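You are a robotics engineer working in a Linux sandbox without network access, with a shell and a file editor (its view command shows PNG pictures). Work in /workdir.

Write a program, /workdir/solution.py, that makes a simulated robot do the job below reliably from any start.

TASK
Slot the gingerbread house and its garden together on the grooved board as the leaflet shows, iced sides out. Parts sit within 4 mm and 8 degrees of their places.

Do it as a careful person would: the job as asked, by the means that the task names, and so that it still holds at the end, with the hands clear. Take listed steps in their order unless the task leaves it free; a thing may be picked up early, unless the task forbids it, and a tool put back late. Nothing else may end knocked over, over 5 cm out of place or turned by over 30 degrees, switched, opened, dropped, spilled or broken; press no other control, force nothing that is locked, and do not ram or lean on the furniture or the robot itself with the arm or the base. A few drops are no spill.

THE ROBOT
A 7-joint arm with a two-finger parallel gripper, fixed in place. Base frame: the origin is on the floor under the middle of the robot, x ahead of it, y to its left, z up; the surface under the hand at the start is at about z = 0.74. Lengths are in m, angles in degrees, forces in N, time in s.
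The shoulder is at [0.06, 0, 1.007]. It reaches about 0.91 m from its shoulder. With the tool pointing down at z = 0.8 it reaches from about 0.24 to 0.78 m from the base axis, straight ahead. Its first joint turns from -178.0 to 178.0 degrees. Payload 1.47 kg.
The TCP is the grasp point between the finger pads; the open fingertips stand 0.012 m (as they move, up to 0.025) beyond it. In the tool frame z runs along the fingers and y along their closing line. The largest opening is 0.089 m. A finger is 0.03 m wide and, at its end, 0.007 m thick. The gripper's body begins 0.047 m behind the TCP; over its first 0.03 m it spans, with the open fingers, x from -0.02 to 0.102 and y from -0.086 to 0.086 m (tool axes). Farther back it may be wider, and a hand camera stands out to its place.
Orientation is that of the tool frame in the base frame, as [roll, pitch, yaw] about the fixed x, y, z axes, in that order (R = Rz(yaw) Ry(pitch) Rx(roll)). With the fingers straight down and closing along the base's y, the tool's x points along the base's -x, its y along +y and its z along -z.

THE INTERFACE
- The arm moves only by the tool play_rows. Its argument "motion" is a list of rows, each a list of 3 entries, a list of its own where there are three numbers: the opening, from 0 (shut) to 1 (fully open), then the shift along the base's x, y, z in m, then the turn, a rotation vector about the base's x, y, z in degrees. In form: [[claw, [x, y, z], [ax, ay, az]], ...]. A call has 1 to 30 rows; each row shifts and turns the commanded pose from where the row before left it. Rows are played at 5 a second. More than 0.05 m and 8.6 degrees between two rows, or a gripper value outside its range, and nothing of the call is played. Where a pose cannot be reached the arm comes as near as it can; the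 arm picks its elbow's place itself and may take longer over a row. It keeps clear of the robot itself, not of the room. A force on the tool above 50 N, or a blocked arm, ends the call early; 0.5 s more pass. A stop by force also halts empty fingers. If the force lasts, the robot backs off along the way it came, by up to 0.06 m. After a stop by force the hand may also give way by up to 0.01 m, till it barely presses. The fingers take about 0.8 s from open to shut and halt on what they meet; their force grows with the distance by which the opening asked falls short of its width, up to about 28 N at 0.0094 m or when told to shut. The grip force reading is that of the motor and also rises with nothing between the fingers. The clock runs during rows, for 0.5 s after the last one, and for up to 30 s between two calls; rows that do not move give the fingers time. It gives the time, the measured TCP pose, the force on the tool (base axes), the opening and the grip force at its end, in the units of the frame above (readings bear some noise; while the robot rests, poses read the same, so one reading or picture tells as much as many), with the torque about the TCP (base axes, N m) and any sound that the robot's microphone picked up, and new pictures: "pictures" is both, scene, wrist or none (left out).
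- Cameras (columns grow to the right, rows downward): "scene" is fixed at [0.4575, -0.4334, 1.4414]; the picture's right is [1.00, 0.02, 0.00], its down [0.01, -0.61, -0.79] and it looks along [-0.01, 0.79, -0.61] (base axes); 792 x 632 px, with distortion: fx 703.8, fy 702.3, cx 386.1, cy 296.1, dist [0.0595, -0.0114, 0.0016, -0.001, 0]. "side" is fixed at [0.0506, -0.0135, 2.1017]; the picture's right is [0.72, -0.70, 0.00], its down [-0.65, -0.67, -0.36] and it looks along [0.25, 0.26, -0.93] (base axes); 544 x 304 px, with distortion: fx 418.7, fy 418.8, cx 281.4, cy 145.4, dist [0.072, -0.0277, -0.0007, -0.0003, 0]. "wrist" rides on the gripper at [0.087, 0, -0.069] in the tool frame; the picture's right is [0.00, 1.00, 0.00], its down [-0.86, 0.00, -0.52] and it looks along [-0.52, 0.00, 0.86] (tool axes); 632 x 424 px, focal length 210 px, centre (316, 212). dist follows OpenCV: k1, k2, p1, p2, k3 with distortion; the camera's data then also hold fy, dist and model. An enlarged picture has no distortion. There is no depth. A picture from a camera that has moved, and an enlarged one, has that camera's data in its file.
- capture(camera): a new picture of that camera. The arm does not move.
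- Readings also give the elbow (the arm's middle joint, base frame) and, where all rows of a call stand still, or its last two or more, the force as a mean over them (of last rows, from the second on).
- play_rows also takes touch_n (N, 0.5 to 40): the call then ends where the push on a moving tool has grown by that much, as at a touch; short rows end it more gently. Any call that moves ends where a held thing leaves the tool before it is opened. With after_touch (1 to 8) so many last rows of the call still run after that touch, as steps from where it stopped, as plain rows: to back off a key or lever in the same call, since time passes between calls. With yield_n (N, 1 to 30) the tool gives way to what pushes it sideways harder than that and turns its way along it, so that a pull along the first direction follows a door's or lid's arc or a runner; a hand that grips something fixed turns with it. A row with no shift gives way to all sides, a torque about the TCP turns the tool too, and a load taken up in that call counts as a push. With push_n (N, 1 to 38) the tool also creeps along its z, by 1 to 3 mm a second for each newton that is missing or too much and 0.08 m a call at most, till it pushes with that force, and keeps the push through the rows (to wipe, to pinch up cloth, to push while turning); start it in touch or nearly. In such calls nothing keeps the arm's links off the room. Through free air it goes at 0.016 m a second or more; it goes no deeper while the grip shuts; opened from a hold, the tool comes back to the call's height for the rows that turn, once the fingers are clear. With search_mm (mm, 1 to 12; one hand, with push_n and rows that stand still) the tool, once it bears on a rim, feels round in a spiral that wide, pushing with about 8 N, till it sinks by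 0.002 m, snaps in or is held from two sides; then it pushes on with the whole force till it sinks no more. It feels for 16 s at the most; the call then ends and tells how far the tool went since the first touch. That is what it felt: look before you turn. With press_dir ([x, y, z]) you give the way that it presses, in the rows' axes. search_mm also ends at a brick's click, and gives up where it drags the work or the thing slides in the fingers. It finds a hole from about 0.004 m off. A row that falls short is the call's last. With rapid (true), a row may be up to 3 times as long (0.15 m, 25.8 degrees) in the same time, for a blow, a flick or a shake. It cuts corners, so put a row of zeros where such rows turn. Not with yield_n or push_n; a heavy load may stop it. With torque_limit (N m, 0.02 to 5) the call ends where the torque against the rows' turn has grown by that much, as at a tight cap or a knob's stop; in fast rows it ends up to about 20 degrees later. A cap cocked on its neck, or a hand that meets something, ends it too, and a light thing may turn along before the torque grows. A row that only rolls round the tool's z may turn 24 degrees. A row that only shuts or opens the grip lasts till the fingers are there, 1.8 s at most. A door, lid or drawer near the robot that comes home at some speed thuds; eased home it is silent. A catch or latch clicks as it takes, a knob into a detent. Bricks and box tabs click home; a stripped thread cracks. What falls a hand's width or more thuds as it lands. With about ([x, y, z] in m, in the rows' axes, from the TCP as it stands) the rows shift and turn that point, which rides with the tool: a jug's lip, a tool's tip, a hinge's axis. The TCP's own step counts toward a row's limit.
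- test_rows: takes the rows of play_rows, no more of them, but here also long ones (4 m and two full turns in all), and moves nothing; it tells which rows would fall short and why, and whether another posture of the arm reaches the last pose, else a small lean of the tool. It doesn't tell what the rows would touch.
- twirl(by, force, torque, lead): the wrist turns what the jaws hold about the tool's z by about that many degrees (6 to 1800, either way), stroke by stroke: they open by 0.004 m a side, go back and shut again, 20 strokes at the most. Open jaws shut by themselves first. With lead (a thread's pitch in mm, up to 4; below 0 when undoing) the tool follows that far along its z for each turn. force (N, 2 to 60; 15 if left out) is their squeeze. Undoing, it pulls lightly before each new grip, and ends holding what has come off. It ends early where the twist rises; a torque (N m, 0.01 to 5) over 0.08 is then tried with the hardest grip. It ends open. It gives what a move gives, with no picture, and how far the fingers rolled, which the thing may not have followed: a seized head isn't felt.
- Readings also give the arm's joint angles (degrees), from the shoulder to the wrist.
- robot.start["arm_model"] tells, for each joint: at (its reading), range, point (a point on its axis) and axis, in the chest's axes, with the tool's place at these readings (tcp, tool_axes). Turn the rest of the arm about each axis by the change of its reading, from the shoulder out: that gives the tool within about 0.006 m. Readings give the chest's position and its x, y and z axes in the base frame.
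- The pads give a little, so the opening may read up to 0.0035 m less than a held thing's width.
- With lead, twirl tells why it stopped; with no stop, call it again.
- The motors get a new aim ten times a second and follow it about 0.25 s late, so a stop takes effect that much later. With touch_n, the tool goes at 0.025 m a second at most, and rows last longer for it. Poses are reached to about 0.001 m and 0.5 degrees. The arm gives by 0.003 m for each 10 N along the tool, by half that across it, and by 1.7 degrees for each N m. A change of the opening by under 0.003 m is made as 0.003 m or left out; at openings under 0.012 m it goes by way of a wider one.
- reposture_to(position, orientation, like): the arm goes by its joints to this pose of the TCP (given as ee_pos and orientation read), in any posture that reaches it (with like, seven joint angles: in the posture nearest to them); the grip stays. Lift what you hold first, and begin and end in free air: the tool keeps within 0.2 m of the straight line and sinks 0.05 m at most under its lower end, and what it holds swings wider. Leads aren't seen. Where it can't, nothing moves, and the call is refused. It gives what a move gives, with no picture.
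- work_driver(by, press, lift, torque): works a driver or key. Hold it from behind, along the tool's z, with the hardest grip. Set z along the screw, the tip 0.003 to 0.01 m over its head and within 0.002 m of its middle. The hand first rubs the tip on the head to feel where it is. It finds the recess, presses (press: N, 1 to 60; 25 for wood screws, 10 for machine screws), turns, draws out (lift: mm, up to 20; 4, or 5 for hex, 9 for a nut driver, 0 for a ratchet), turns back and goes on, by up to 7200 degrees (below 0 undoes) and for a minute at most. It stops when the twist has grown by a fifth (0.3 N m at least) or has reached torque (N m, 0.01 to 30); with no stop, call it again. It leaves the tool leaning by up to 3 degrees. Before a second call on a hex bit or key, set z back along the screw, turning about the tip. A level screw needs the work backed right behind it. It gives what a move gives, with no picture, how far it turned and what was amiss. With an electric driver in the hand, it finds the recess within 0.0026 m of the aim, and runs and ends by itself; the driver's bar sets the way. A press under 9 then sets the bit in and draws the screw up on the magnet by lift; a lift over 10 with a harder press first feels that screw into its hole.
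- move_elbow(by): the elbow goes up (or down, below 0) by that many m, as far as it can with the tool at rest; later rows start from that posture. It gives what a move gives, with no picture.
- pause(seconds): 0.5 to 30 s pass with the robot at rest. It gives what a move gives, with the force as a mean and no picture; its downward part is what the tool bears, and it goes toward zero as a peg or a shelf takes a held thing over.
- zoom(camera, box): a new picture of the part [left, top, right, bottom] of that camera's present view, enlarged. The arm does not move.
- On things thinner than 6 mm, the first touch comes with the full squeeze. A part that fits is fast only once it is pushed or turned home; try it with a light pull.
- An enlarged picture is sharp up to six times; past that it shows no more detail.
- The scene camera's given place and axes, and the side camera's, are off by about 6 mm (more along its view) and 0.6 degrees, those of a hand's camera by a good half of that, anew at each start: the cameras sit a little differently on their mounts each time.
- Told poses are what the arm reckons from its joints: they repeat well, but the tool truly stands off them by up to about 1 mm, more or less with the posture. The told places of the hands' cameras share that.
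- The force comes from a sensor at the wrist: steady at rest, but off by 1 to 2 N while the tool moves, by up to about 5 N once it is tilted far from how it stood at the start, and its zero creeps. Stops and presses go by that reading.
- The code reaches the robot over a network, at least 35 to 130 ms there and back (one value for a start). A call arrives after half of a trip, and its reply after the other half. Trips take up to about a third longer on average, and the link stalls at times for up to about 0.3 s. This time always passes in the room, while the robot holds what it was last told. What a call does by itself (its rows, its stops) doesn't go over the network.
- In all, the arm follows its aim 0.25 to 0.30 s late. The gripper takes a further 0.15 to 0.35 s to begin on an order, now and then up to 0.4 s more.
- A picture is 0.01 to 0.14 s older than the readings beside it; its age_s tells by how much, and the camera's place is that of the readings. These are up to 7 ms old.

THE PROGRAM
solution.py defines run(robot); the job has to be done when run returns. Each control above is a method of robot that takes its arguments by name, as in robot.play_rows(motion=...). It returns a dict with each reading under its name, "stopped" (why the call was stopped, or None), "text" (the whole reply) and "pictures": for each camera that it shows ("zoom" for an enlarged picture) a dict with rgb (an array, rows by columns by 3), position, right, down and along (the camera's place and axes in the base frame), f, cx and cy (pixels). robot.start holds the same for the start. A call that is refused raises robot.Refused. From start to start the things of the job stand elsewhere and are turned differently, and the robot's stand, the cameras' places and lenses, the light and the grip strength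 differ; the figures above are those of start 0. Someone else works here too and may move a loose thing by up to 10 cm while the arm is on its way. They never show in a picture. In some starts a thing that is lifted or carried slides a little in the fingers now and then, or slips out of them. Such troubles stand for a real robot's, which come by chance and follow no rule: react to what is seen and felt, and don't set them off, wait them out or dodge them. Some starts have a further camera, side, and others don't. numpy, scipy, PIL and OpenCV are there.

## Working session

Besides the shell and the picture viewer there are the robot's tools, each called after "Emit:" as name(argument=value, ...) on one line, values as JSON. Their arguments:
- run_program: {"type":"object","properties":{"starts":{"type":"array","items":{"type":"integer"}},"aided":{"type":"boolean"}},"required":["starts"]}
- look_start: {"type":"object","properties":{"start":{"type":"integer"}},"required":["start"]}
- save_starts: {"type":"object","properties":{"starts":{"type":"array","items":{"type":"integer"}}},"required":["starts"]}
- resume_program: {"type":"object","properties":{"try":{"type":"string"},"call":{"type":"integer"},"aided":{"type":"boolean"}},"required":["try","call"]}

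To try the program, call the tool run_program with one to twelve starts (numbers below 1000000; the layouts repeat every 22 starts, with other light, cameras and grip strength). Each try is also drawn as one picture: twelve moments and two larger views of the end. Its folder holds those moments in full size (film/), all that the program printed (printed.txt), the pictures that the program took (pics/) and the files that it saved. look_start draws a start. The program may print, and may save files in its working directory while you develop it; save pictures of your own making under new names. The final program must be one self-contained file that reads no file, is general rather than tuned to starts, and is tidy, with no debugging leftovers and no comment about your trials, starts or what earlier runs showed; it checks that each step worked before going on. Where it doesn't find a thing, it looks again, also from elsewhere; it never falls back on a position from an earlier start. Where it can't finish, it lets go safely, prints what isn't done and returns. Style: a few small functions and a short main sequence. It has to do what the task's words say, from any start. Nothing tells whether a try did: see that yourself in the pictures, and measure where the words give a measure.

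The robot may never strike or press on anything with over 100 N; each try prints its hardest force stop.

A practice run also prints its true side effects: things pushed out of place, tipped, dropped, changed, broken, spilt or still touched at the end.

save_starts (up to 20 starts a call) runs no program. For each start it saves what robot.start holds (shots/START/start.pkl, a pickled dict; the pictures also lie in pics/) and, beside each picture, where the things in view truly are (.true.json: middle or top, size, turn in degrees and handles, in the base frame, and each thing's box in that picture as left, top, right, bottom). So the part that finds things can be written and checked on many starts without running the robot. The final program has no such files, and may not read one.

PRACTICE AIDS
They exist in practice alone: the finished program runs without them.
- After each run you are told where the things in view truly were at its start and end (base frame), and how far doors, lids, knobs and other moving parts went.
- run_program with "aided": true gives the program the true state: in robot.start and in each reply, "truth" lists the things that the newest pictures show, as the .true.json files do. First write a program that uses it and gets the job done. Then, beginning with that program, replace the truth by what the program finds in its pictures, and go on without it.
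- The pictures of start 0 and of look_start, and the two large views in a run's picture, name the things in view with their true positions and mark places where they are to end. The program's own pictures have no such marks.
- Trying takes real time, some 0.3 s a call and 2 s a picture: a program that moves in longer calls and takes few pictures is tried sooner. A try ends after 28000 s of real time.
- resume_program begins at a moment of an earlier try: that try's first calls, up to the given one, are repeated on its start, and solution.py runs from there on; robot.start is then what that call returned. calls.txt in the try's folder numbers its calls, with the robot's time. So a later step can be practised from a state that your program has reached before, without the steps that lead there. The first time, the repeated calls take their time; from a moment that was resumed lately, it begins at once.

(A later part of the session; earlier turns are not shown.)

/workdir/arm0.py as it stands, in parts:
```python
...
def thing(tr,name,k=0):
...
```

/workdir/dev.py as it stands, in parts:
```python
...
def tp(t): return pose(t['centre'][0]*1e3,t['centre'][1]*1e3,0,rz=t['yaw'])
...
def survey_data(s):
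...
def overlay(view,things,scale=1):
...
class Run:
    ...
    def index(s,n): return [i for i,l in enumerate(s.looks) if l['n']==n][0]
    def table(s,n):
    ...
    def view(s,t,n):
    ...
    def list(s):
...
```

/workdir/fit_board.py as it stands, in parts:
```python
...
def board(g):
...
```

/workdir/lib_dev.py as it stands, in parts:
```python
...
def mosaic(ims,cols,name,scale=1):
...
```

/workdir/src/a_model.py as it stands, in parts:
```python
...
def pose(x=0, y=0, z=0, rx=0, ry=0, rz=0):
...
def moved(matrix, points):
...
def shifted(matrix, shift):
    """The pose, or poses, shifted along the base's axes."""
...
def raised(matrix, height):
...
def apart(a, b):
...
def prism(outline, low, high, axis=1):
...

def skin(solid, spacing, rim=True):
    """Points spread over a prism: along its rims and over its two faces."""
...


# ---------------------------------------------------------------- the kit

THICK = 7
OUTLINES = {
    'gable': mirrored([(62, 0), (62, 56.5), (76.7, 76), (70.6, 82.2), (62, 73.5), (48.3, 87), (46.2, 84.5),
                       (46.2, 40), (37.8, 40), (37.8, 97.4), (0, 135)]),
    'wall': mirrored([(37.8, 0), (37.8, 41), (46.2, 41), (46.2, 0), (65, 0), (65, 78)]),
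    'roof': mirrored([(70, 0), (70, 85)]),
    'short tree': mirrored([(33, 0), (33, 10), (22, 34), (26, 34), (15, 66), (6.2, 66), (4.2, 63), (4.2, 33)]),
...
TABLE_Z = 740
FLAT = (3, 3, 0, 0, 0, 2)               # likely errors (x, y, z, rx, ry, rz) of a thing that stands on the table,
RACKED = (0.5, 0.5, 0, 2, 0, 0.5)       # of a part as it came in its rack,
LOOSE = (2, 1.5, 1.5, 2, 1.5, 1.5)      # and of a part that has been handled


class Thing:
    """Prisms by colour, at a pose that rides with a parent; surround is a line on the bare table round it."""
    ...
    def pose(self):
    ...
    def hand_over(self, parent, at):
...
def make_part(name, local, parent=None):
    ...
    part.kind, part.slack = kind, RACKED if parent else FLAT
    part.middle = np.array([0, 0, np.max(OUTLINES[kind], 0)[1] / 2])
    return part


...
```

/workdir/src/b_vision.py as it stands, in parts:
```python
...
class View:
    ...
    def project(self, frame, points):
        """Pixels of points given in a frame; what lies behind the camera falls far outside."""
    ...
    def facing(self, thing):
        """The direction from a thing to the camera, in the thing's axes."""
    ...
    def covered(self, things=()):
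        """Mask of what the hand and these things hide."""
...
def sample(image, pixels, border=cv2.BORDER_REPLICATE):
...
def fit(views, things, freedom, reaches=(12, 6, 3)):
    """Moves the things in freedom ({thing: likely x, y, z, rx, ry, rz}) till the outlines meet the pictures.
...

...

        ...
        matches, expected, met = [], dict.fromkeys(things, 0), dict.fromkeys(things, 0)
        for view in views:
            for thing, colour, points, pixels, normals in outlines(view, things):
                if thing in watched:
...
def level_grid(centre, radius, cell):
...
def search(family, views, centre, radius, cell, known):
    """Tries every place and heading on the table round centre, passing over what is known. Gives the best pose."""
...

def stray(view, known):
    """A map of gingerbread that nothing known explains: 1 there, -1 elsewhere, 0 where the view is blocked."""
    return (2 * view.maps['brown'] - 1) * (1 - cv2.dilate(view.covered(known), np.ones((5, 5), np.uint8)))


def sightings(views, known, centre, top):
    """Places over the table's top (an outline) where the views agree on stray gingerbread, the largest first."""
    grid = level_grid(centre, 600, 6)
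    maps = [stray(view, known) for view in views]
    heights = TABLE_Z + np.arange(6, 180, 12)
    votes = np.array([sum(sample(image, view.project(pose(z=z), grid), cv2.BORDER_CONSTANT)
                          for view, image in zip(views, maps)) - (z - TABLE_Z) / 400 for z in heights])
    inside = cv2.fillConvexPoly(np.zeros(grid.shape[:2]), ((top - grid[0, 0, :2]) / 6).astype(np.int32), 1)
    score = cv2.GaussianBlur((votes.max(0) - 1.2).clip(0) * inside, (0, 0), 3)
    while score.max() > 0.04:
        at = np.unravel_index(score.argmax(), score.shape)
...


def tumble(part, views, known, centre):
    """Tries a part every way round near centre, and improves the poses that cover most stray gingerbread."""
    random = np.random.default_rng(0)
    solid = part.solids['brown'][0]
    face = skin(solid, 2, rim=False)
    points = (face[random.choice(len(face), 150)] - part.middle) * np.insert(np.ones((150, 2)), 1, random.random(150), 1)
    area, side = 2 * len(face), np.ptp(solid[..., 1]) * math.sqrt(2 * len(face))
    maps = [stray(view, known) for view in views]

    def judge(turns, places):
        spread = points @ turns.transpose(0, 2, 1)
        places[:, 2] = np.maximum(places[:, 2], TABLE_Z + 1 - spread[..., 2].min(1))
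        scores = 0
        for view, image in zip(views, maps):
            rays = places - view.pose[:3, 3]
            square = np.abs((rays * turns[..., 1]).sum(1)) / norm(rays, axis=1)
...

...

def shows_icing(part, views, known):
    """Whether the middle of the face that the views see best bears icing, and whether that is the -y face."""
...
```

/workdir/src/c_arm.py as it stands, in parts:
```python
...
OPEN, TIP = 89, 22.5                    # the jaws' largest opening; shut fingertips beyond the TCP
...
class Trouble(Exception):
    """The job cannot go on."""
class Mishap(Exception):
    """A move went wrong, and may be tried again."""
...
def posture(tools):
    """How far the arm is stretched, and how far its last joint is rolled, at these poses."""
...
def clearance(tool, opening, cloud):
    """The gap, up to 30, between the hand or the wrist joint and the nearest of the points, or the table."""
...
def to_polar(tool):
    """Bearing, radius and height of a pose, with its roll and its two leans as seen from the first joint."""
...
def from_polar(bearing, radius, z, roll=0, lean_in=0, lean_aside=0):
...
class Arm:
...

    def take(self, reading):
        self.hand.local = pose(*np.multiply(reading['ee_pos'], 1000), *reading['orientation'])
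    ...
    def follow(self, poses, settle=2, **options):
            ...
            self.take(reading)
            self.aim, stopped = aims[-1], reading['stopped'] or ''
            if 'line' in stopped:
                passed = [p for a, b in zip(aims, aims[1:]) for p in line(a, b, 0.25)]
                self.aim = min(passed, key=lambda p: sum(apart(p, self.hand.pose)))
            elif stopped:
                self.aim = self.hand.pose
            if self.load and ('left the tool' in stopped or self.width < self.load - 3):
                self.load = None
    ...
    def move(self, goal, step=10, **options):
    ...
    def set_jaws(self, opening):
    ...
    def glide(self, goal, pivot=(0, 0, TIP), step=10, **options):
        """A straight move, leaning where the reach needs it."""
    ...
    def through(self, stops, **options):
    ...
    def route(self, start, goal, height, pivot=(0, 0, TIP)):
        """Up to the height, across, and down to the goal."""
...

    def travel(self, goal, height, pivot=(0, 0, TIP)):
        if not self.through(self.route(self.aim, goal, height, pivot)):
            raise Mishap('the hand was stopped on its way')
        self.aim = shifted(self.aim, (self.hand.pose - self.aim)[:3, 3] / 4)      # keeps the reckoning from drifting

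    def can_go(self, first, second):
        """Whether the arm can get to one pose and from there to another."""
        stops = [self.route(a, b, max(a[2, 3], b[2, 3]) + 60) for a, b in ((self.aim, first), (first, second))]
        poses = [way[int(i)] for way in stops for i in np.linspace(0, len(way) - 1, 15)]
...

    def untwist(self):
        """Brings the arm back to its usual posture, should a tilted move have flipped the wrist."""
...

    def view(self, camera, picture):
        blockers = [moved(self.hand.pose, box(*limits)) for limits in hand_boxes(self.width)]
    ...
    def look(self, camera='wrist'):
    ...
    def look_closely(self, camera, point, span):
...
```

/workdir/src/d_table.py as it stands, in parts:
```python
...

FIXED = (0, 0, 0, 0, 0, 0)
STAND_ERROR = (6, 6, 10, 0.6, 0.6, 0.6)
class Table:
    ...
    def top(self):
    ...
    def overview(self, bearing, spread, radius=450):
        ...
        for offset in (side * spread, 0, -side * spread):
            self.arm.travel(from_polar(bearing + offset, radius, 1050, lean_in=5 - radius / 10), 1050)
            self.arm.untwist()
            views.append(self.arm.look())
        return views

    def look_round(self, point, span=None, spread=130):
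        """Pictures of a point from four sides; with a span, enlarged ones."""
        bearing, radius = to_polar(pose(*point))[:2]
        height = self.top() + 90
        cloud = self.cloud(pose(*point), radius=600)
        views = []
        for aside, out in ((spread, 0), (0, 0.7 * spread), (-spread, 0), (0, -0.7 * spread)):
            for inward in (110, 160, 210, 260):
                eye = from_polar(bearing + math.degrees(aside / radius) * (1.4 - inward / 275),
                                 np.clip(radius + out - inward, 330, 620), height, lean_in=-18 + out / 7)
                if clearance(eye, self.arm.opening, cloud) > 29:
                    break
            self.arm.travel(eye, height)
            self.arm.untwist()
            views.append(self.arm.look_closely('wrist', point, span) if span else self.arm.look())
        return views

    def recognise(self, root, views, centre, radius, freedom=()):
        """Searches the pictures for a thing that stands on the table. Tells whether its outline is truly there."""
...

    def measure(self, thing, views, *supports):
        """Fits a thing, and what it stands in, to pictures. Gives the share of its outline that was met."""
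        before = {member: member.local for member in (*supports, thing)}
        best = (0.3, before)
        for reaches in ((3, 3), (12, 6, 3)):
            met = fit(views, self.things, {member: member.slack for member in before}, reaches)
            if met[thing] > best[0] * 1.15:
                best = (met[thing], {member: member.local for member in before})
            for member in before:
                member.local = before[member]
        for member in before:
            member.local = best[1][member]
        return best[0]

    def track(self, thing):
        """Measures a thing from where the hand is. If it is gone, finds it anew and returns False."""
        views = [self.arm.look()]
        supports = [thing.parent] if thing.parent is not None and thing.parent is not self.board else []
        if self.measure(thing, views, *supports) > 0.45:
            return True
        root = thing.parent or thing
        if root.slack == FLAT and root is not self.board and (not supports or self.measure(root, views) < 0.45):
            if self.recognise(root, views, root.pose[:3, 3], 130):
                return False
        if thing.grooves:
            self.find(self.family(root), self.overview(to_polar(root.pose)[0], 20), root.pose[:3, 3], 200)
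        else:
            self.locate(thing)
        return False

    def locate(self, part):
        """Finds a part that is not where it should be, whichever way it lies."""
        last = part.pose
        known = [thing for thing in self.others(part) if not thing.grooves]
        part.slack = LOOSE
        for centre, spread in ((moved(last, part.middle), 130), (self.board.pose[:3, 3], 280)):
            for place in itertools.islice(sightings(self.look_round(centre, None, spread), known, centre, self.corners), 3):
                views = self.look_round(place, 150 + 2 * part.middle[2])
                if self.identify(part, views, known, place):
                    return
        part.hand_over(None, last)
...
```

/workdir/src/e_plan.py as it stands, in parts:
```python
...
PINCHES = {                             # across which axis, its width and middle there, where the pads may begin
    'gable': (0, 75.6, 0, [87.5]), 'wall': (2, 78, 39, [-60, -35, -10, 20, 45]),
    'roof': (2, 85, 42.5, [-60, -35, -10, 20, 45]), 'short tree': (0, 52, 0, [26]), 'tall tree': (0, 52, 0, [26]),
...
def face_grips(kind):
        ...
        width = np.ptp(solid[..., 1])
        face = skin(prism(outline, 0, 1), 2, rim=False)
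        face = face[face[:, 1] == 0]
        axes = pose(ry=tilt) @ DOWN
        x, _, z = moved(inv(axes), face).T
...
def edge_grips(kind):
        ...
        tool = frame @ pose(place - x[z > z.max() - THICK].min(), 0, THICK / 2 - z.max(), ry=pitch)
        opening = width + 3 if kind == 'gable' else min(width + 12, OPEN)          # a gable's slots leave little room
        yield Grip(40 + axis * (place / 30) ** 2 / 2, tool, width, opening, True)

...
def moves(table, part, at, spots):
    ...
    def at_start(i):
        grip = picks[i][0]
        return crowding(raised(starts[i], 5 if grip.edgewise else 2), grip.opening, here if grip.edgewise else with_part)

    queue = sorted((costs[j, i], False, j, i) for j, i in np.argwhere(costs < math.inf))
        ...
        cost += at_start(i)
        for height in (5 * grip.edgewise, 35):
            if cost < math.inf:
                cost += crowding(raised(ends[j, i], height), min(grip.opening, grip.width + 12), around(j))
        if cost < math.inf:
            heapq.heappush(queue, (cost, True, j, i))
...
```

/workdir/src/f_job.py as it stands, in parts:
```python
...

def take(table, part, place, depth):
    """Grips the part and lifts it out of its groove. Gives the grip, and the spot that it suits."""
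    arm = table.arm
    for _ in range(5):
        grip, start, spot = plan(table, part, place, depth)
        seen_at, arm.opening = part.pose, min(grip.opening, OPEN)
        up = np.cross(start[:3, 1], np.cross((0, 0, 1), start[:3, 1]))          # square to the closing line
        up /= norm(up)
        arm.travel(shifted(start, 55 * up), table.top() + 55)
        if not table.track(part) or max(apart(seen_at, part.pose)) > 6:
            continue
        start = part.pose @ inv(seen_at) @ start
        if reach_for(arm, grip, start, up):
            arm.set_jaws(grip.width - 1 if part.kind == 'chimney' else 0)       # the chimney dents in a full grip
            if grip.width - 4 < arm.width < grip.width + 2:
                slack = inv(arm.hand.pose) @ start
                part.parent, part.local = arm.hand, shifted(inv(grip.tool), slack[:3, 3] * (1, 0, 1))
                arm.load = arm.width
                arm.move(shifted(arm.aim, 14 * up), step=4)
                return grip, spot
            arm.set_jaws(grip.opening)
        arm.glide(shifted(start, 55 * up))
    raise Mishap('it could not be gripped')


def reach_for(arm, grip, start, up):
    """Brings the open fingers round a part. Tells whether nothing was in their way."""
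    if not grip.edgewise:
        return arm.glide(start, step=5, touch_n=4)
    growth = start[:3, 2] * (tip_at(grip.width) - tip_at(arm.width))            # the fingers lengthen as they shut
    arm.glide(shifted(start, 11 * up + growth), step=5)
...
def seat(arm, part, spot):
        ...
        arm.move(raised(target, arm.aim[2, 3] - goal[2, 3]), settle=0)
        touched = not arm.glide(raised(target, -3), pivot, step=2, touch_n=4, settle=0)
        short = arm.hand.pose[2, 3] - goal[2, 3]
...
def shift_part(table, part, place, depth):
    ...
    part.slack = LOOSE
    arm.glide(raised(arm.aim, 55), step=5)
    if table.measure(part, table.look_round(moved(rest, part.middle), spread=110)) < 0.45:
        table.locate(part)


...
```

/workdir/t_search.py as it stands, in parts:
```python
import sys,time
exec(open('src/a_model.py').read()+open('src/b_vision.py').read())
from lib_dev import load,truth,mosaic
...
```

```bash
cd /workdir && python3 - <<'E'
import re
def sub(f,a,b,n=1):
    s=open(f).read(); assert s.count(a)>=1,(f,a); open(f,'w').write(s.replace(a,b) if n==0 else s.replace(a,b,n))
A,B,C,D,E,F=['src/'+x for x in ('a_model.py','b_vision.py','c_arm.py','d_table.py','e_plan.py','f_job.py')]
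s=open(A).read()
i=s.index('def skin('); j=s.index('# ---------------------------------------------------------------- the kit')
s=s[:i]+'''def inside(outline, spacing):
    """A grid of points within a flat outline."""
    outline = np.float32(outline)
    spans = (np.arange(low + spacing / 2, high, spacing) for low, high in zip(outline.min(0), outline.max(0)))
    points = [p for p in itertools.product(*spans) if cv2.pointPolygonTest(outline, np.float32(p), False) > 0]
    return np.reshape(points, (-1, 2))


def skin(solid, spacing):
    """Points spread over the surface of a prism."""
    axis = np.argmax(np.abs(solid[1, 0] - solid[0, 0]))
    flat, (low, high) = np.delete(solid[0], axis, 1), solid[:, 0, axis]
    rim = np.vstack([np.linspace(a, b, int(norm(b - a) // spacing) + 1, endpoint=False)
                     for a, b in zip(flat, np.roll(flat, -1, 0))])
    levels = np.linspace(low, high, max(2, round((high - low) / spacing)))
    return np.vstack([*prism(inside(flat, spacing), low, high, axis), *(np.insert(rim, axis, v, 1) for v in levels)])


'''+s[j:]
open(A,'w').write(s)
sub(B,'''    face = skin(solid, 2, rim=False)
    points = (face[random.choice(len(face), 150)] - part.middle) * np.insert(np.ones((150, 2)), 1, random.random(150), 1)
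    area, side = 2 * len(face), np.ptp(solid[..., 1]) * math.sqrt(2 * len(face))
''','''    face, depth = inside(OUTLINES[part.kind], 2), np.ptp(part.cloud[:, 1])
    points = np.insert(random.choice(face, 150), 1, depth * (random.random(150) - 0.5), 1) - part.middle
    area, side = 4 * len(face), depth * math.sqrt(4 * len(face))
''')
sub(B,'''    solid = part.solids['brown'][0]
    face, depth''','''    face, depth''')
sub(E,'''        face = skin(prism(outline, 0, 1), 2, rim=False)
        face = face[face[:, 1] == 0]
''','''        face = np.insert(inside(outline, 2), 1, 0, 1)
''')
# stray only over the table's top
sub(B,'''def stray(view, known):
    """A map of gingerbread that nothing known explains: 1 there, -1 elsewhere, 0 where the view is blocked."""
    return (2 * view.maps['brown'] - 1) * (1 - cv2.dilate(view.covered(known), np.ones((5, 5), np.uint8)))


def sightings(views, known, centre, top):
    """Places over the table's top (an outline) where the views agree on stray gingerbread, the largest first."""
    grid = level_grid(centre, 600, 6)
    maps = [stray(view, known) for view in views]
''','''def stray(view, known, corners):
    """A map of gingerbread that nothing known explains: 1 there, -1 elsewhere, 0 where it cannot be told."""
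    pixels = np.dstack(np.meshgrid(*map(np.arange, view.size)))
    rays = np.insert((pixels - view.centre) / view.focal, 2, 1, axis=2) @ view.pose[:3, :3].T
    edges = np.insert(corners, 2, TABLE_Z, 1) - view.pose[:3, 3]
    sides = np.cross(edges, np.roll(edges, -1, 0))
    on_top = (rays @ sides.T * (sides @ edges.mean(0)) > 0).all(2)                # the floor may be brown too
    blocked = cv2.dilate(view.covered(known), np.ones((5, 5), np.uint8))
    return np.minimum(2 * view.maps['brown'] - 1, on_top) * (1 - blocked)


def sightings(views, maps, centre):
    """Places where the views' maps agree on stray gingerbread, the largest first."""
    grid = level_grid(centre, 600, 6)
''')
sub(B,'''    inside = cv2.fillConvexPoly(np.zeros(grid.shape[:2]), ((top - grid[0, 0, :2]) / 6).astype(np.int32), 1)
    score = cv2.GaussianBlur((votes.max(0) - 1.2).clip(0) * inside, (0, 0), 3)
''','''    score = cv2.GaussianBlur((votes.max(0) - 1.2).clip(0), (0, 0), 3)
''')
sub(B,'def tumble(part, views, known, centre):','def tumble(part, views, maps, centre):')
sub(B,'''    maps = [stray(view, known) for view in views]

    def judge''','''
    def judge''')
sub(B,'def shows_icing(part, views, known):','def shows_icing(part, views, maps):')
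sub(B,'''    for view in views:
        image = sample(stray(view, known), view.project''','''    for view, image in zip(views, maps):
        image = sample(image, view.project''')
sub(C,'''            elif stopped:
                self.aim = self.hand.pose
''','''            elif stopped:
                self.aim = self.hand.pose
''')
sub(C,"""            self.aim, stopped = aims[-1], reading['stopped'] or ''
""","""            self.aim = aims[-1]
            stopped = reading['stopped'] or 'out of reach' * ('out of reach' in reading['text'])
""")
E
grep -n "'line' in" -B3 -A10 src/c_arm.py; python3 - <<'E'
from dev import *
import collections,glob,re
c=collections.Counter()
for run in ('016_start0','017_start0','017_start2'):
    for n,name,k,rep in Run(run).calls:
        if rep.get('stopped'): c[re.sub(r'[-\d.]+','#',rep['stopped'])]+=1
for k,v in c.items(): print(v,k)
E
cat t_survey.py t_plan.py
```

```text
120-            self.take(reading)
121-            self.aim = aims[-1]
122-            stopped = reading['stopped'] or 'out of reach' * ('out of reach' in reading['text'])
123:            if 'line' in stopped:
124-                passed = [p for a, b in zip(aims, aims[1:]) for p in line(a, b, 0.25)]
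125-                self.aim = min(passed, key=lambda p: sum(apart(p, self.hand.pose)))
126-            elif stopped:
127-                self.aim = self.hand.pose
128-            if self.load and ('left the tool' in stopped or self.width < self.load - 3):
129-                self.load = None
130-                raise Mishap('it slipped out of the fingers')
131-            if stopped:
132-                return False
133-        return True
26 stopped in row #: the force on the tool changed by as much as was asked; the commanded pose now lies on the row's line, as far along as the tool got
1 stopped in row #: the held thing left the tool; the commanded pose is now the measured one
from dev import *
def surveyed(s):
    arm,V,tr=survey_data(s)
    q=V['survey']+V['scene']+V['cal']
    arm.travel=lambda *a:None; arm.look=lambda c='wrist':q.pop(0); arm.untwist=lambda:None; arm.can_go=lambda *a:True
    t=Table(arm); t.survey(); return t,tr
if __name__=='__main__':
  ims=[]
  for s in map(int,sys.argv[1:]):
    t0=time.time(); t,tr=surveyed(s)
    g=lambda n:[tp(t) for t in tr if n in t['name']]
    n={x.name:x for x in t.things}
    print(s,*[k[:4]+err(n[k].pose@pose(y=96.5*(k=='leaflet')),g(k)[0],180 if k=='chimney' else 360) for k in ('board','window gable','door gable','leaflet','chimney')],np.round(norm(np.diff(t.corners[:3],axis=0),axis=1)),round(math.degrees(math.atan2(*(t.corners[1]-t.corners[0])))%90,1),len(t.walls),'%.1fs'%(time.time()-t0),flush=True)
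    pickle.dump(([(x.name,x.local) for x in t.things],t.corners,t.walls),open(f'/tmp/table{s}.pkl','wb'))
    im=np.zeros((300,260,3),np.uint8); P=lambda p:(int((p[0]+300)/6),int((1100-p[1])/6))
    for x in t.things:
        for p in moved(x.pose,x.cloud[::5]): cv2.circle(im,P(p),0,(220,200,160))
    for p in t.walls: cv2.circle(im,P(p),1,(255,0,0))
    cv2.circle(im,P((60,0)),8,(255,255,255)); ims.append(im)
  mosaic(ims,6,'v')
from dev import *
def table_at(s,k):
    """the table of start s with the first k steps done; gives table, part, step"""
    things,corners,walls=pickle.load(open(f'/tmp/table{s}.pkl','rb'))
    arm,V,tr=survey_data(s); arm.can_go=lambda *a:True
    t=Table(arm); t.corners,t.walls=corners,walls
    t.things=[t.board]+make_rack(*RACKS[0])+make_rack(*RACKS[1])+[make_leaflet(),make_part('chimney',pose())]
    for x,(n,l) in zip(t.things,things): assert n==x.name; x.local=l
    spare=sorted(t.things,key=lambda x:to_polar(x.pose)[1])
    for i,(name,place,depth) in enumerate(STEPS):
        part=next(x for x in spare if x.name==name); spare.remove(part)
        if i==k: return t,part,STEPS[i]
        part.parent,part.local=t.board,place
def tilt(T): return round(math.degrees(math.acos(-T[2,2].clip(-1,1))))
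def chain(t,part,step):
    out=[]
    for _ in range(6):
        try: grip,start,spot=plan(t,part,*step[1:])
        except Trouble: return out+['FAIL']
        P=pose_of(spot); final=spot.parent is t.board and norm((spot.local-step[1])[:3,3])<12 and (part.kind=='roof' and spot.depth==10 or any(apart(spot.local,step[1]@a)[1]<4.5 for a in alike(part)))
        kind='home' if final else 'bed' if spot.parent is None else spot.parent.name[0]+('up' if abs(P[2,2])>.9 else 'side')
        out.append('%s%d>%s%d'%('E' if grip.edgewise else 'F',tilt(start),kind,tilt(P@grip.tool)))
        if final: return out
        part.hand_over(spot.parent,P@(pose() if spot.parent is None else pose()))
        if spot.parent is not None:
            z=P[:3,1]; ax=np.cross(z,(0,0,1)); part.hand_over(spot.parent,turned(P,ax/norm(ax)*-math.degrees(math.asin(z[2])),moved(P,part.middle)*(1,1,0)+(0,0,755)))
    return out+['LOOP']
if __name__=='__main__':
  if sys.argv[1]=='plain':
    for s in map(int,sys.argv[2:]):
        t0=time.time(); print(s,*[chain(*table_at(s,k))[0].replace('home','') for k in range(12)],'%.0fs'%(time.time()-t0),flush=True)
  else:
    rng=np.random.default_rng(int(sys.argv[1]))
    for i in range(int(sys.argv[2])):
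        s=rng.integers(11); k=i%12; t,part,step=table_at(s,k); t0=time.time()
        a=part.pose[:2,3]; b=(t.board.pose@step[1])[:2,3]
        tree=cKDTree(t.cloud(t.board.pose,part,radius=900))
        for _ in range(200):
            xy=a+(b-a)*rng.random()+rng.normal(size=2)*50
            L=pose(rx=rng.choice((90,-90)),rz=rng.uniform(0,360))@pose(*-part.middle)
            for z in (740,750,759,760):
                P=shifted(L,(*xy,z-moved(L,part.cloud)[:,2].min())); w=moved(P,part.cloud)
                c=t.cloud(P,part,radius=120); c=c[c[:,2]>z+.5]
                if not len(c) or cKDTree(c[:,:2]).query(w[:,:2])[0].min()>5: break
            else: continue
            break
        part.hand_over(None,P)
        print(s,part.name,z,*chain(t,part,step),'%.0fs'%(time.time()-t0),flush=True)
```

```bash
cd /workdir && python3 - <<'E'
def sub(f,a,b):
    s=open(f).read(); assert s.count(a)==1,(f,a,s.count(a)); open(f,'w').write(s.replace(a,b))
def between(f,a,b,new):
    s=open(f).read(); i=s.index(a); j=s.index(b,i) if b else len(s); open(f,'w').write(s[:i]+new+s[j:])
A,B,C,D,E,F=['src/'+x for x in ('a_model.py','b_vision.py','c_arm.py','d_table.py','e_plan.py','f_job.py')]
sub(A,'''LOOSE = (2, 1.5, 1.5, 2, 1.5, 1.5)      # and of a part that has been handled
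''','''LOOSE = (2, 1.5, 1.5, 2, 1.5, 1.5)      # of a part that has been handled,
SURE = (0.3, 0.3, 0.3, 0.3, 0.3, 0.3)   # and of one that has since been seen from all sides
''')
sub(A,'''    part.middle = np.array''','''    part.missed = []                    # grips that failed where it now lies
    part.middle = np.array''')
between(B,'def shows_icing',None,'''def shows_icing(part, views, maps):
    """Whether the iced side is the -y face, going by the middle of the face that the views see best."""
    patch = np.stack(np.meshgrid(np.arange(-30, 30, 0.5), 0, np.arange(22, 60, 0.5)), -1)[0]
    plain, seen = np.zeros(2), np.zeros(2)
    for view, image in zip(views, maps):
        toward = view.facing(part)[1]
        image = sample(image, view.project(part.pose, patch + (0, math.copysign(THICK / 2, toward), 0)))
        plain[int(toward > 0)] += toward ** 2 * (image > 0).sum()
        seen[int(toward > 0)] += toward ** 2 * (image != 0).sum()
    face = seen.argmax()
    return (plain[face] < 0.975 * seen[face]) == (face == 0)


''')
between(C,'    def travel(','    def can_go','''    def travel(self, goal, height, pivot=(0, 0, TIP)):
        if not self.through(self.route(self.aim, goal, height, pivot)):
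            self.reposture()
            if not self.through(self.route(self.aim, goal, height, pivot)):
                raise Mishap('the hand was stopped on its way')
        self.aim = shifted(self.aim, (self.hand.pose - self.aim)[:3, 3] / 4)      # keeps the reckoning from drifting

''')
between(C,'    def untwist(','    def view(','''    def reposture(self):
        """Goes high up and brings the arm back to its usual posture."""
        self.glide(raised(self.aim, max(0, 1080 - self.aim[2, 3])), step=25)
        bearing, radius, height, roll = to_polar(self.aim)[:4]
        goal = from_polar(bearing, np.clip(radius, 450, 550), height, np.clip(roll, -150, 150))
        angles = Rotation.from_matrix(goal[:3, :3]).as_euler('xyz', degrees=True)
        self.take(self.robot.reposture_to(position=(goal[:3, 3] / 1000).tolist(), orientation=angles.tolist(),
                                          like=[bearing, 0, 0, 110, 0, 50, -roll]))
        self.aim = self.hand.pose

    def untwist(self):
        """Puts the posture right, should a move have flipped the wrist or swung the shoulder round."""
        if abs(self.joints[4]) > 90 or self.joints[5] < -20 or abs(self.joints[2]) > 135:
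            self.reposture()

''')
sub(D,'''            self.arm.travel(from_polar(bearing + offset, radius, 1050, lean_in=5 - radius / 10), 1050)
            self.arm.untwist()
''','''            self.arm.travel(from_polar(bearing + offset, radius, 1050, lean_in=5 - radius / 10), 1050)
''')
between(D,'    def look_round','    def recognise','''    def look_round(self, point, span=None, spread=130):
        """Pictures of a point from four sides; with a span, enlarged ones."""
        bearing, radius = to_polar(pose(*point))[:2]
        height = self.top() + 90
        cloud = self.cloud(pose(*point), radius=600)
        views = []
        for aside, out in ((spread, 0), (0, 0.7 * spread), (-spread, 0), (0, -0.7 * spread)):
            for inward in (110, 160, 210, 260):
                reach = np.clip(radius + out - inward, 330, 620)
                eye = from_polar(bearing + math.degrees(aside / radius) * (1.4 - inward / 275), reach, height,
                                 lean_in=max(out / 7 - 18, (300 - reach) / 5))
                if clearance(eye, self.arm.opening, cloud) > 29:
                    break
            self.arm.through(self.arm.route(self.arm.aim, eye, height))
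            views.append(self.arm.look_closely('wrist', point, span) if span else self.arm.look())
        return views

''')
between(D,'    def measure(',None,'''    def measure(self, thing, views, *supports):
        """Fits a thing, and what it stands in, to pictures. Gives the share of its outline that was met."""
        before = {member: member.local for member in (*supports, thing)}
        share, best = 0, before
        for reaches in ((3, 3), (12, 6, 3)):
            met = fit(views, self.things, {member: member.slack for member in before}, reaches)[thing]
            if met > share * 1.15:
                share, best = met, {member: member.local for member in before} if met > SEEN else before
            for member in before:
                member.local = before[member]
        for member in before:
            member.local = best[member]
        return share

    def track(self, thing):
        """Measures a thing from where the hand is. If it is gone, finds it anew and returns False."""
        views = [self.arm.look()]
        root = thing.parent or thing
        if self.measure(thing, views, *{root} - {thing, self.board}) > SEEN:
            return True
        if root.grooves and self.measure(root, views) < SEEN:
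            self.find(self.family(root), views, root.pose[:3, 3], 130)
        elif not thing.grooves and (thing.slack != FLAT or not self.recognise(thing, views, thing.pose[:3, 3], 130)):
            self.locate(thing)
        return False

    def confirm(self, part, views):
        """Tells whether a part is about where it is thought to be, and measures it if so."""
        part.slack = LOOSE
        found = self.measure(part, views) > SEEN
        part.slack = SURE
        return found

    def locate(self, part, *guesses):
        """Finds a part, whichever way it lies; first where it was last, and at the guessed poses."""
        last, parent = part.pose, part.parent
        known = [thing for thing in self.others(part) if not thing.grooves]
        span = 150 + 2 * part.middle[2]
        for centre, spread in ((moved(last, part.middle), 130), (self.board.pose[:3, 3], 280)):
            views = self.look_round(centre, None, spread)
            for guess in (last, *guesses):
                part.hand_over(parent, guess)
                if self.confirm(part, views) and self.confirm(part, self.look_round(moved(part.pose, part.middle), span)):
                    return
            for place in itertools.islice(sightings(views, [stray(v, known, self.corners) for v in views], centre), 3):
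                if self.identify(part, self.look_round(place, span), known, place):
                    return
        part.hand_over(None, last)
        raise Trouble(f'the {part.name} was not found again')

    def identify(self, part, views, known, place):
        """Finds how a part lies near a place. Tells whether it is truly there."""
        maps = [stray(view, known, self.corners) for view in views]
        tried, share, best = [], SEEN, None
        part.parent = None
        for guess in tumble(part, views, maps, place):
            if len(tried) < 8 and all(max(apart(guess, other)) > 12 for other in tried):
                tried.append(guess)
                part.local = guess
                met = fit(views, self.things, {part: (6, 6, 6, 6, 6, 6)}, (16, 8, 4))[part]
                if met > share:
                    share, best = met, part.local
        if best is not None:
            part.local = best
            if part.kind in ('gable', 'wall', 'roof') and not shows_icing(part, views, maps):
                part.local = best @ pose(rz=180)
        return best is not None


''')
sub(D,'''FIXED = (0''','''SEEN = 0.45                             # a thing is there if this share of its outline is met
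FIXED = (0''')
sub(E,"'gable': (0, 75.6, 0, [87.5])","'gable': (0, 75.6, 0, [89.5])")
sub(E,'''        opening = width + 3 if kind == 'gable' else min(width + 12, OPEN)          # a gable's slots leave little room
        yield Grip(40 + axis * (place / 30) ** 2 / 2, tool, width, opening, True)''','''        yield Grip(40 + axis * (place / 30) ** 2 / 2, tool, width, min(width + 12, OPEN), True)''')
sub(E,'''        return crowding(raised(starts[i], 5 if grip.edgewise else 2), grip.opening, here if grip.edgewise else with_part)
''','''        if any(max(apart(grip.tool, other.tool)) < 9 for other in part.missed):
            return math.inf
        if grip.edgewise:
            return crowding(raised(starts[i], 5), grip.opening, here)
        return crowding(raised(starts[i], 2), grip.opening, with_part) + crowding(starts[i], grip.width, here) / 4
''')
sub(E,'''        for height in (5 * grip.edgewise, 35):
            if cost < math.inf:
                cost += crowding(raised(ends[j, i], height), min(grip.opening, grip.width + 12), around(j))
''','''        for height, spread in ((5 * grip.edgewise, 12), (5 * grip.edgewise, 0), (35, 12)):
            if cost < math.inf:
                cost += crowding(raised(ends[j, i], height), min(grip.opening, grip.width + spread), around(j))
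''')
between(F,'def take(','def reach_for','''def take(table, part, place, depth):
    """Grips the part and lifts it out of its groove. Gives the grip, and the spot that it suits."""
    arm = table.arm
    for _ in range(4):
        arm.untwist()
        grip, start, spot = plan(table, part, place, depth)
        seen_at, arm.opening = part.pose, min(grip.opening, OPEN)
        up = np.cross(start[:3, 1], np.cross((0, 0, 1), start[:3, 1]))          # square to the closing line
        up /= norm(up)
        arm.travel(shifted(start, 55 * up), table.top() + 55)
        if table.track(part) and max(apart(seen_at, part.pose)) < 6:
            break
    else:
        raise Mishap('it could not be measured')
    start = part.pose @ inv(seen_at) @ start
    if reach_for(arm, grip, start, up):
        arm.set_jaws(grip.width - 1 if part.kind == 'chimney' else 0)           # the chimney dents in a full grip
        if grip.width - 4 < arm.width < grip.width + 2:
            slack = inv(arm.hand.pose) @ start
            part.parent, part.local = arm.hand, shifted(inv(grip.tool), slack[:3, 3] * (1, 0, 1))
            part.missed, arm.load = [], arm.width
            arm.move(shifted(arm.aim, 14 * up), step=4)
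            return grip, spot
        arm.set_jaws(grip.opening)
    part.missed.append(grip)
    arm.glide(shifted(start, 55 * up))
    raise Mishap('it could not be gripped')


''')
sub(F,"        touched = not arm.glide(raised(target, -3)","        arm.glide(raised(target, -3)")
sub(F,'''    part.slack = LOOSE
    arm.glide(raised(arm.aim, 55), step=5)
    if table.measure(part, table.look_round(moved(rest, part.middle), spread=110)) < 0.45:
        table.locate(part)
''','''    arm.glide(raised(arm.aim, 55), step=5)
    if not table.confirm(part, table.look_round(moved(rest, part.middle), spread=110)):
        table.locate(part)
''')
sub(F,"            table.locate(part)\n        if in_place","            table.locate(part, table.board.pose @ place)\n        if in_place")
E
python3 t_survey.py 0 1 2 3 4 5 6 7 8 9 10 && python3 t_plan.py plain 0 1 2 3 4 5 6 7 8 9 10
```

```text
0 boar  0.7  -0.2 wind  0.2  -0.2 door  0.6  -0.4 leaf  3.4  -0.1 chim  1.1   0.1 [1209.  686.] 45.0 2346 7.9sTraceback (most recent call last):
  File "/workdir/t_survey.py", line 10, in <module>
    t0=time.time(); t,tr=surveyed(s)
                         ~~~~~~~~^^^
  File "/workdir/t_survey.py", line 6, in surveyed
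    t=Table(arm); t.survey(); return t,tr
                  ~~~~~~~~^^
  File "<string>", line 803, in survey
  File "<string>", line 767, in find
  File "<string>", line 725, in overview
  File "/workdir/t_survey.py", line 5, in <lambda>
    arm.travel=lambda *a:None; arm.look=lambda c='wrist':q.pop(0); arm.untwist=lambda:None; arm.can_go=lambda *a:True
                                                         ~~~~~^^^
IndexError: pop from empty list
```

```bash
cd /workdir && cat src/*.py | sed -n 803p; cat > t_v.py <<'E'
from dev import *
import t_survey
for s in range(11):
    arm,V,tr=survey_data(s)
    q=V['survey']+V['scene']+V['cal']
    arm.travel=lambda *a:None; arm.look=lambda c='wrist':q.pop(0)
    t=Table(arm); out=[]
    def find(family,views,centre,radius,freedom=()):
        t.things=t.others(*family)+family; ok=t.recognise(family[0],views,centre,radius,freedom)
        met=fit(views,t.things,{family[0]:FIXED[:5]+(0.01,)},(3,)); out.append('%s %s %.2f'%(family[0].name,ok,np.median(list(met.values()))))
    t.find=find; t.survey(); print(s,*out,sep=' | ',flush=True)
E
python3 t_v.py
```

```text
        self.find([make_part('chimney', pose(z=TABLE_Z))], views, centre, 650)
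0 | board True 0.85 | rack True 0.78 | rack True 0.80 | leaflet True 0.73 | chimney True 0.90
1 | board True 0.85 | rack True 0.78 | rack True 0.81 | leaflet True 0.88 | chimney False 0.40
2 | board True 0.83 | rack True 0.84 | rack True 0.82 | leaflet True 0.82 | chimney True 0.90
3 | board True 0.71 | rack True 0.85 | rack True 0.84 | leaflet True 0.75 | chimney True 0.89
4 | board True 0.78 | rack True 0.78 | rack True 0.82 | leaflet True 0.88 | chimney True 0.92
5 | board True 0.74 | rack True 0.77 | rack True 0.83 | leaflet True 0.87 | chimney True 0.87
6 | board True 0.57 | rack True 0.77 | rack True 0.88 | leaflet True 0.86 | chimney True 0.88
7 | board True 0.67 | rack True 0.78 | rack True 0.81 | leaflet True 0.78 | chimney True 0.87
8 | board True 0.54 | rack True 0.81 | rack True 0.77 | leaflet True 0.79 | chimney True 0.88
9 | board True 0.76 | rack True 0.83 | rack True 0.81 | leaflet True 0.80 | chimney True 0.77
10 | board True 0.73 | rack True 0.74 | rack True 0.80 | leaflet True 0.71 | chimney True 0.85
```

```bash
cd /workdir && cat > t_v.py <<'E'
from dev import *
s=1
arm,V,tr=survey_data(s)
q=V['survey']+V['scene']+V['cal']
arm.travel=lambda *a:None; arm.look=lambda c='wrist':q.pop(0)
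t=Table(arm); out=[]
def find(family,views,centre,radius,freedom=()):
    t.things=t.others(*family)+family; ok=t.recognise(family[0],views,centre,radius,freedom)
    if not ok:
        c=family[0]; c.local=[tp(x) for x in tr if 'chimney' in x['name']][0]; c.local[2,3]=740; print(c.local[:3,3])
        po=t.others(c)
        for i in range(3):
            P=search([c],views,centre,radius,5,po); print(P[:3,3]); po.append(Thing('d',c.solids,P))
        mosaic([overlay(v,t.things) for v in views],2,'v')
t.find=find; t.survey()
E
python3 t_v.py
```

```text
[152. 435. 740.]
[153.96686946 433.25981159 740.        ]
[ 748.96686946 -236.74018841  740.        ]
[ 693.96686946 -191.74018841  740.        ]
```

View /workdir/pics/v.png

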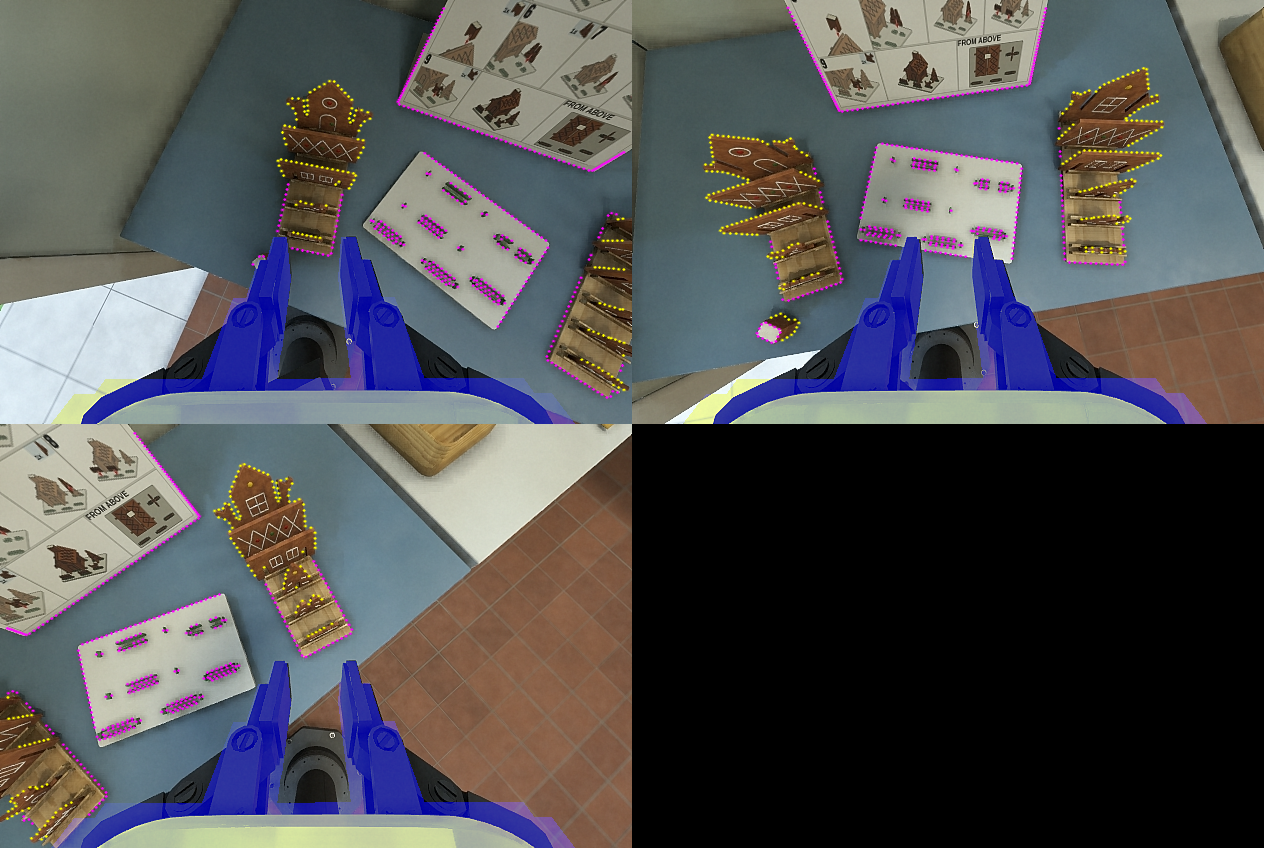

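```bash
cd /workdir && cat > ed.py <<'E'
def sub(f,a,b):
    s=open(f).read(); assert s.count(a)==1,(f,a,s.count(a)); open(f,'w').write(s.replace(a,b))
def between(f,a,b,new):
    s=open(f).read(); i=s.index(a); j=s.index(b,i) if b else len(s); open(f,'w').write(s[:i]+new+s[j:])
A,B,C,D,E,F=['src/'+x for x in ('a_model.py','b_vision.py','c_arm.py','d_table.py','e_plan.py','f_job.py')]
E
python3 - <<'E'
from ed import *
between(D,"        for _ in range(3 if small else 1):","            passed_over.append",'''        for _ in range(3 if small else 1):
            found, fits = search(family, views, centre, radius, min(5 if small else 8, radius / 25), passed_over), []
            for turn in (0, 45, 90, 135) if small else (0,):
                root.local = found @ pose(rz=turn)
                met = fit(views, self.things, {root: (8, 8, 0, 0, 0, 20 if small else 6), **dict(freedom)},
                          (8, 5, 3) if small else (14, 7, 4, 3))
                fits.append((np.median(list(met.values())), root.local))
            share, root.local = max(fits, key=lambda tried: tried[0])
            if share > SEEN:
                return True
''')
E
python3 t_survey.py 0 1 2 3 4 5 6 7 8 9 10 && python3 t_plan.py plain 0 1 2 3 4 5 6 7 8 9 10
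```

```text
0 boar  0.7  -0.2 wind  0.2  -0.2 door  0.6  -0.4 leaf  3.4  -0.1 chim  1.1   0.1 [1209.  686.] 45.0 2346 8.1s
1 boar  0.3  -0.3 wind  0.1   0.1 door  0.7  -0.5 leaf  3.6   0.4 chim  0.3   0.3 [1209.  693.] 45.0 2346 7.8s
2 boar  1.5  -0.3 wind  1.0  -0.2 door  1.2  -0.7 leaf  3.7  -0.0 chim  0.7  -0.3 [1223.  700.] 45.0 2392 7.6s
3 boar  0.5  -0.2 wind  1.1  -0.1 door  0.5  -0.2 leaf  2.3   0.0 chim  1.3   0.5 [ 690. 1200.] 0.0 2346 7.4s
4 boar  0.5  -0.0 wind  0.7   0.5 door  0.7   0.3 leaf  2.4   0.3 chim  0.2  -0.0 [1209.  686.] 45.0 2346 7.5s
5 boar  0.9   0.1 wind  0.6   0.1 door  0.3   0.3 leaf  3.5  -0.4 chim  1.2   1.9 [1214.  689.] 44.6 2346 7.5s
6 boar  0.6   0.1 wind  0.9   0.5 door  0.6  -0.6 leaf  2.7   0.0 chim  0.5   0.6 [1202.  686.] 45.0 2346 7.6s
7 boar  0.4   0.4 wind  1.0  -0.1 door  0.6   0.3 leaf  2.4   0.3 chim  1.0  -0.0 [ 680. 1210.] 0.0 2346 7.6s
8 boar  0.9   0.1 wind  1.0   0.6 door  1.6  -0.6 leaf  1.7  -0.1 chim  1.2  -0.4 [ 690. 1210.] 0.0 2346 7.7s
9 boar  0.3   0.1 wind  0.3  -0.4 door  0.6   0.2 leaf  2.7  -0.4 chim  1.4  -0.4 [1210.  690.] 0.0 2346 8.1s
10 boar  1.3  -0.1 wind  1.9   0.3 door  0.8  -0.7 leaf  4.1  -0.4 chim  1.5   0.5 [1216.  700.] 45.0 2392 8.2s
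0 F30>30 F20>20 F0>0 F0>0 F0>14 F10>17 F0>0 F10>10 F0>0 F10>11 F10>11 F0>0 36s
1 F41>40 F20>20 F0>0 F0>0 F0>14 F20>24 F0>0 F30>30 F0>0 F10>11 F10>11 F0>0 25s
2 F10>10 F0>0 F0>0 F0>0 F0>14 F0>14 F0>0 F20>20 F0>0 F10>11 F10>11 F0>0 30s
3 F0>0 F0>0 F0>0 F0>0 F0>14 F0>14 F0>0 F30>30 F0>0 F10>bup11 F10>11 F0>0 70s
4 F20>20 F20>20 F0>0 F0>0 F0>14 F10>17 F30>30 F20>20 F10>10 F10>11 F10>11 F10>10 26s
5 F41>40 F0>0 F0>0 F0>0 F0>14 F30>33 F0>0 F20>20 F0>0 F10>11 F10>11 F0>0 25s
6 F20>20 F0>0 F0>0 F0>0 F0>14 F0>14 F10>10 F30>30 F0>0 F10>11 F10>11 F0>0 27s
7 F20>20 F30>30 F0>0 F0>0 F0>14 F0>14 F0>0 F30>30 F0>0 F10>11 F10>11 F0>0 36s
8 F20>20 F0>0 F0>0 F0>0 F0>14 F10>17 F0>0 F30>30 F0>0 F10>11 F10>11 F0>0 14s
9 F10>10 F0>0 F0>0 F0>0 F0>14 F0>14 F0>0 F10>10 F0>0 F10>11 F10>11 F0>0 28s
10 F10>10 F0>0 F0>0 F0>0 F0>14 F0>14 F10>10 F30>30 F0>0 F10>11 F10>11 F0>0 18s
```

```bash
cd /workdir && cat > t_v.py <<'E'
from t_plan import *
for s,k in ((3,9),(0,9),(0,10),(3,7),(3,11)):
    t,part,step=table_at(s,k); t0=time.time()
    spots=entries(t,part,*step[1:]); print(s,k,len(grips(part.kind)))
    here=t.cloud(part.pose,part); n=0
    for g,st,sp in itertools.islice(moves(t,part,part.pose,spots),6):
        end=pose_of(sp)@g.tool; ar=t.cloud(end,part)
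        print('  cost %.1f tilt %d tip z %.0f x %.0f open %.0f'%(g.cost,tilt(g.tool),moved(g.tool,(0,0,TIP))[2],moved(g.tool,(0,0,TIP))[0],g.opening),np.round([clearance(raised(st,2),g.opening,here),clearance(st,7,here),clearance(end,19,ar),clearance(end,7,ar),clearance(raised(end,35),19,ar)],1),np.round(posture(st)),np.round(posture(end)))
    print(time.time()-t0)
E
python3 t_v.py
```

```text
3 9 3992
8.528356075286865
0 9 3992
  cost 19.0 tilt 10 tip z 18 x 18 open 27 [ 8.2  4.2  7.8  7.2 15.7] [399. -98.] [569. -14.]
  cost 19.0 tilt 10 tip z 18 x -18 open 27 [ 8.2  4.2  7.8  7.2 15.7] [432.  69.] [569. -14.]
  cost 18.2 tilt 10 tip z 19 x 13 open 27 [ 8.2  4.2  6.7  6.8 14.2] [400. -98.] [565. -14.]
  cost 18.2 tilt 10 tip z 19 x -13 open 27 [ 8.2  4.2  6.7  6.8 14.2] [431.  69.] [565. -14.]
  cost 17.6 tilt 20 tip z 19 x 7 open 27 [ 7.5  3.5  7.2  6.8 13.8] [396. -93.] [606. -14.]
  cost 17.6 tilt 20 tip z 19 x -7 open 27 [ 7.5  3.5  7.2  6.8 13.8] [446.  66.] [606. -14.]
7.645109176635742
0 10 3992
  cost 19.0 tilt 10 tip z 18 x -18 open 27 [ 8.2  4.2  7.8  7.2 15.7] [408. -57.] [329. -22.]
  cost 19.0 tilt 10 tip z 18 x 18 open 27 [ 8.2  4.2  7.8  7.2 15.7] [490. 133.] [329. -22.]
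  cost 18.2 tilt 10 tip z 19 x -13 open 27 [ 8.2  4.2  6.7  6.8 14.2] [411. -57.] [334. -22.]
  cost 18.2 tilt 10 tip z 19 x 13 open 27 [ 8.2  4.2  6.7  6.8 14.2] [487. 133.] [334. -22.]
  cost 17.6 tilt 20 tip z 19 x -7 open 27 [ 7.5  3.5  7.2  6.8 13.8] [391. -62.] [300. -25.]
  cost 17.6 tilt 20 tip z 19 x 7 open 27 [ 7.5  3.5  7.2  6.8 13.8] [516. 134.] [300. -25.]
6.181829452514648
3 7 4344
  cost 2.8 tilt 30 tip z 27 x -2 open 27 [11.2  8.3 11.  10.5 30. ] [572. -20.] [547. -43.]
  cost 3.3 tilt 20 tip z 23 x 9 open 27 [ 7.8  7.2 11.5 11.2 30. ] [537. -20.] [519. -43.]
  cost 2.8 tilt 30 tip z 27 x 2 open 27 [11.2  8.3 11.  10.5 30. ] [327. -34.] [547. 137.]
  cost 3.0 tilt 30 tip z 29 x -6 open 27 [ 9.7  8.2 13.1 12.6 30. ] [568. -21.] [543. -44.]
  cost 3.3 tilt 20 tip z 23 x -9 open 27 [ 7.8  7.2 11.5 11.2 30. ] [349. -29.] [519. 137.]
  cost 3.0 tilt 30 tip z 29 x 6 open 27 [ 9.7  8.2 13.1 12.6 30. ] [330. -33.] [543. 136.]
0.7444601058959961
3 11 3358
  cost 4.5 tilt 0 tip z 18 x 10 open 27 [ 9.8  6.1  9.8  9.3 30. ] [ 336. -127.] [387. -39.]
  cost 5.2 tilt 0 tip z 18 x 5 open 27 [ 9.8  6.1  9.8  9.3 30. ] [ 339. -127.] [383. -40.]
  cost 5.2 tilt 0 tip z 18 x 15 open 27 [ 9.8  6.1  9.8  9.3 30. ] [ 333. -126.] [391. -39.]
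  cost 5.5 tilt 0 tip z 18 x 20 open 27 [ 9.8  6.1  9.8  9.3 30. ] [ 330. -126.] [395. -39.]
  cost 5.2 tilt 10 tip z 20 x 4 open 27 [ 9.5  5.8 10.   9.5 30. ] [ 313. -122.] [420. -37.]
  cost 4.7 tilt 10 tip z 19 x 8 open 27 [ 9.1  5.7  8.7  8.2 30. ] [ 310. -122.] [424. -37.]
0.7534289360046387
```

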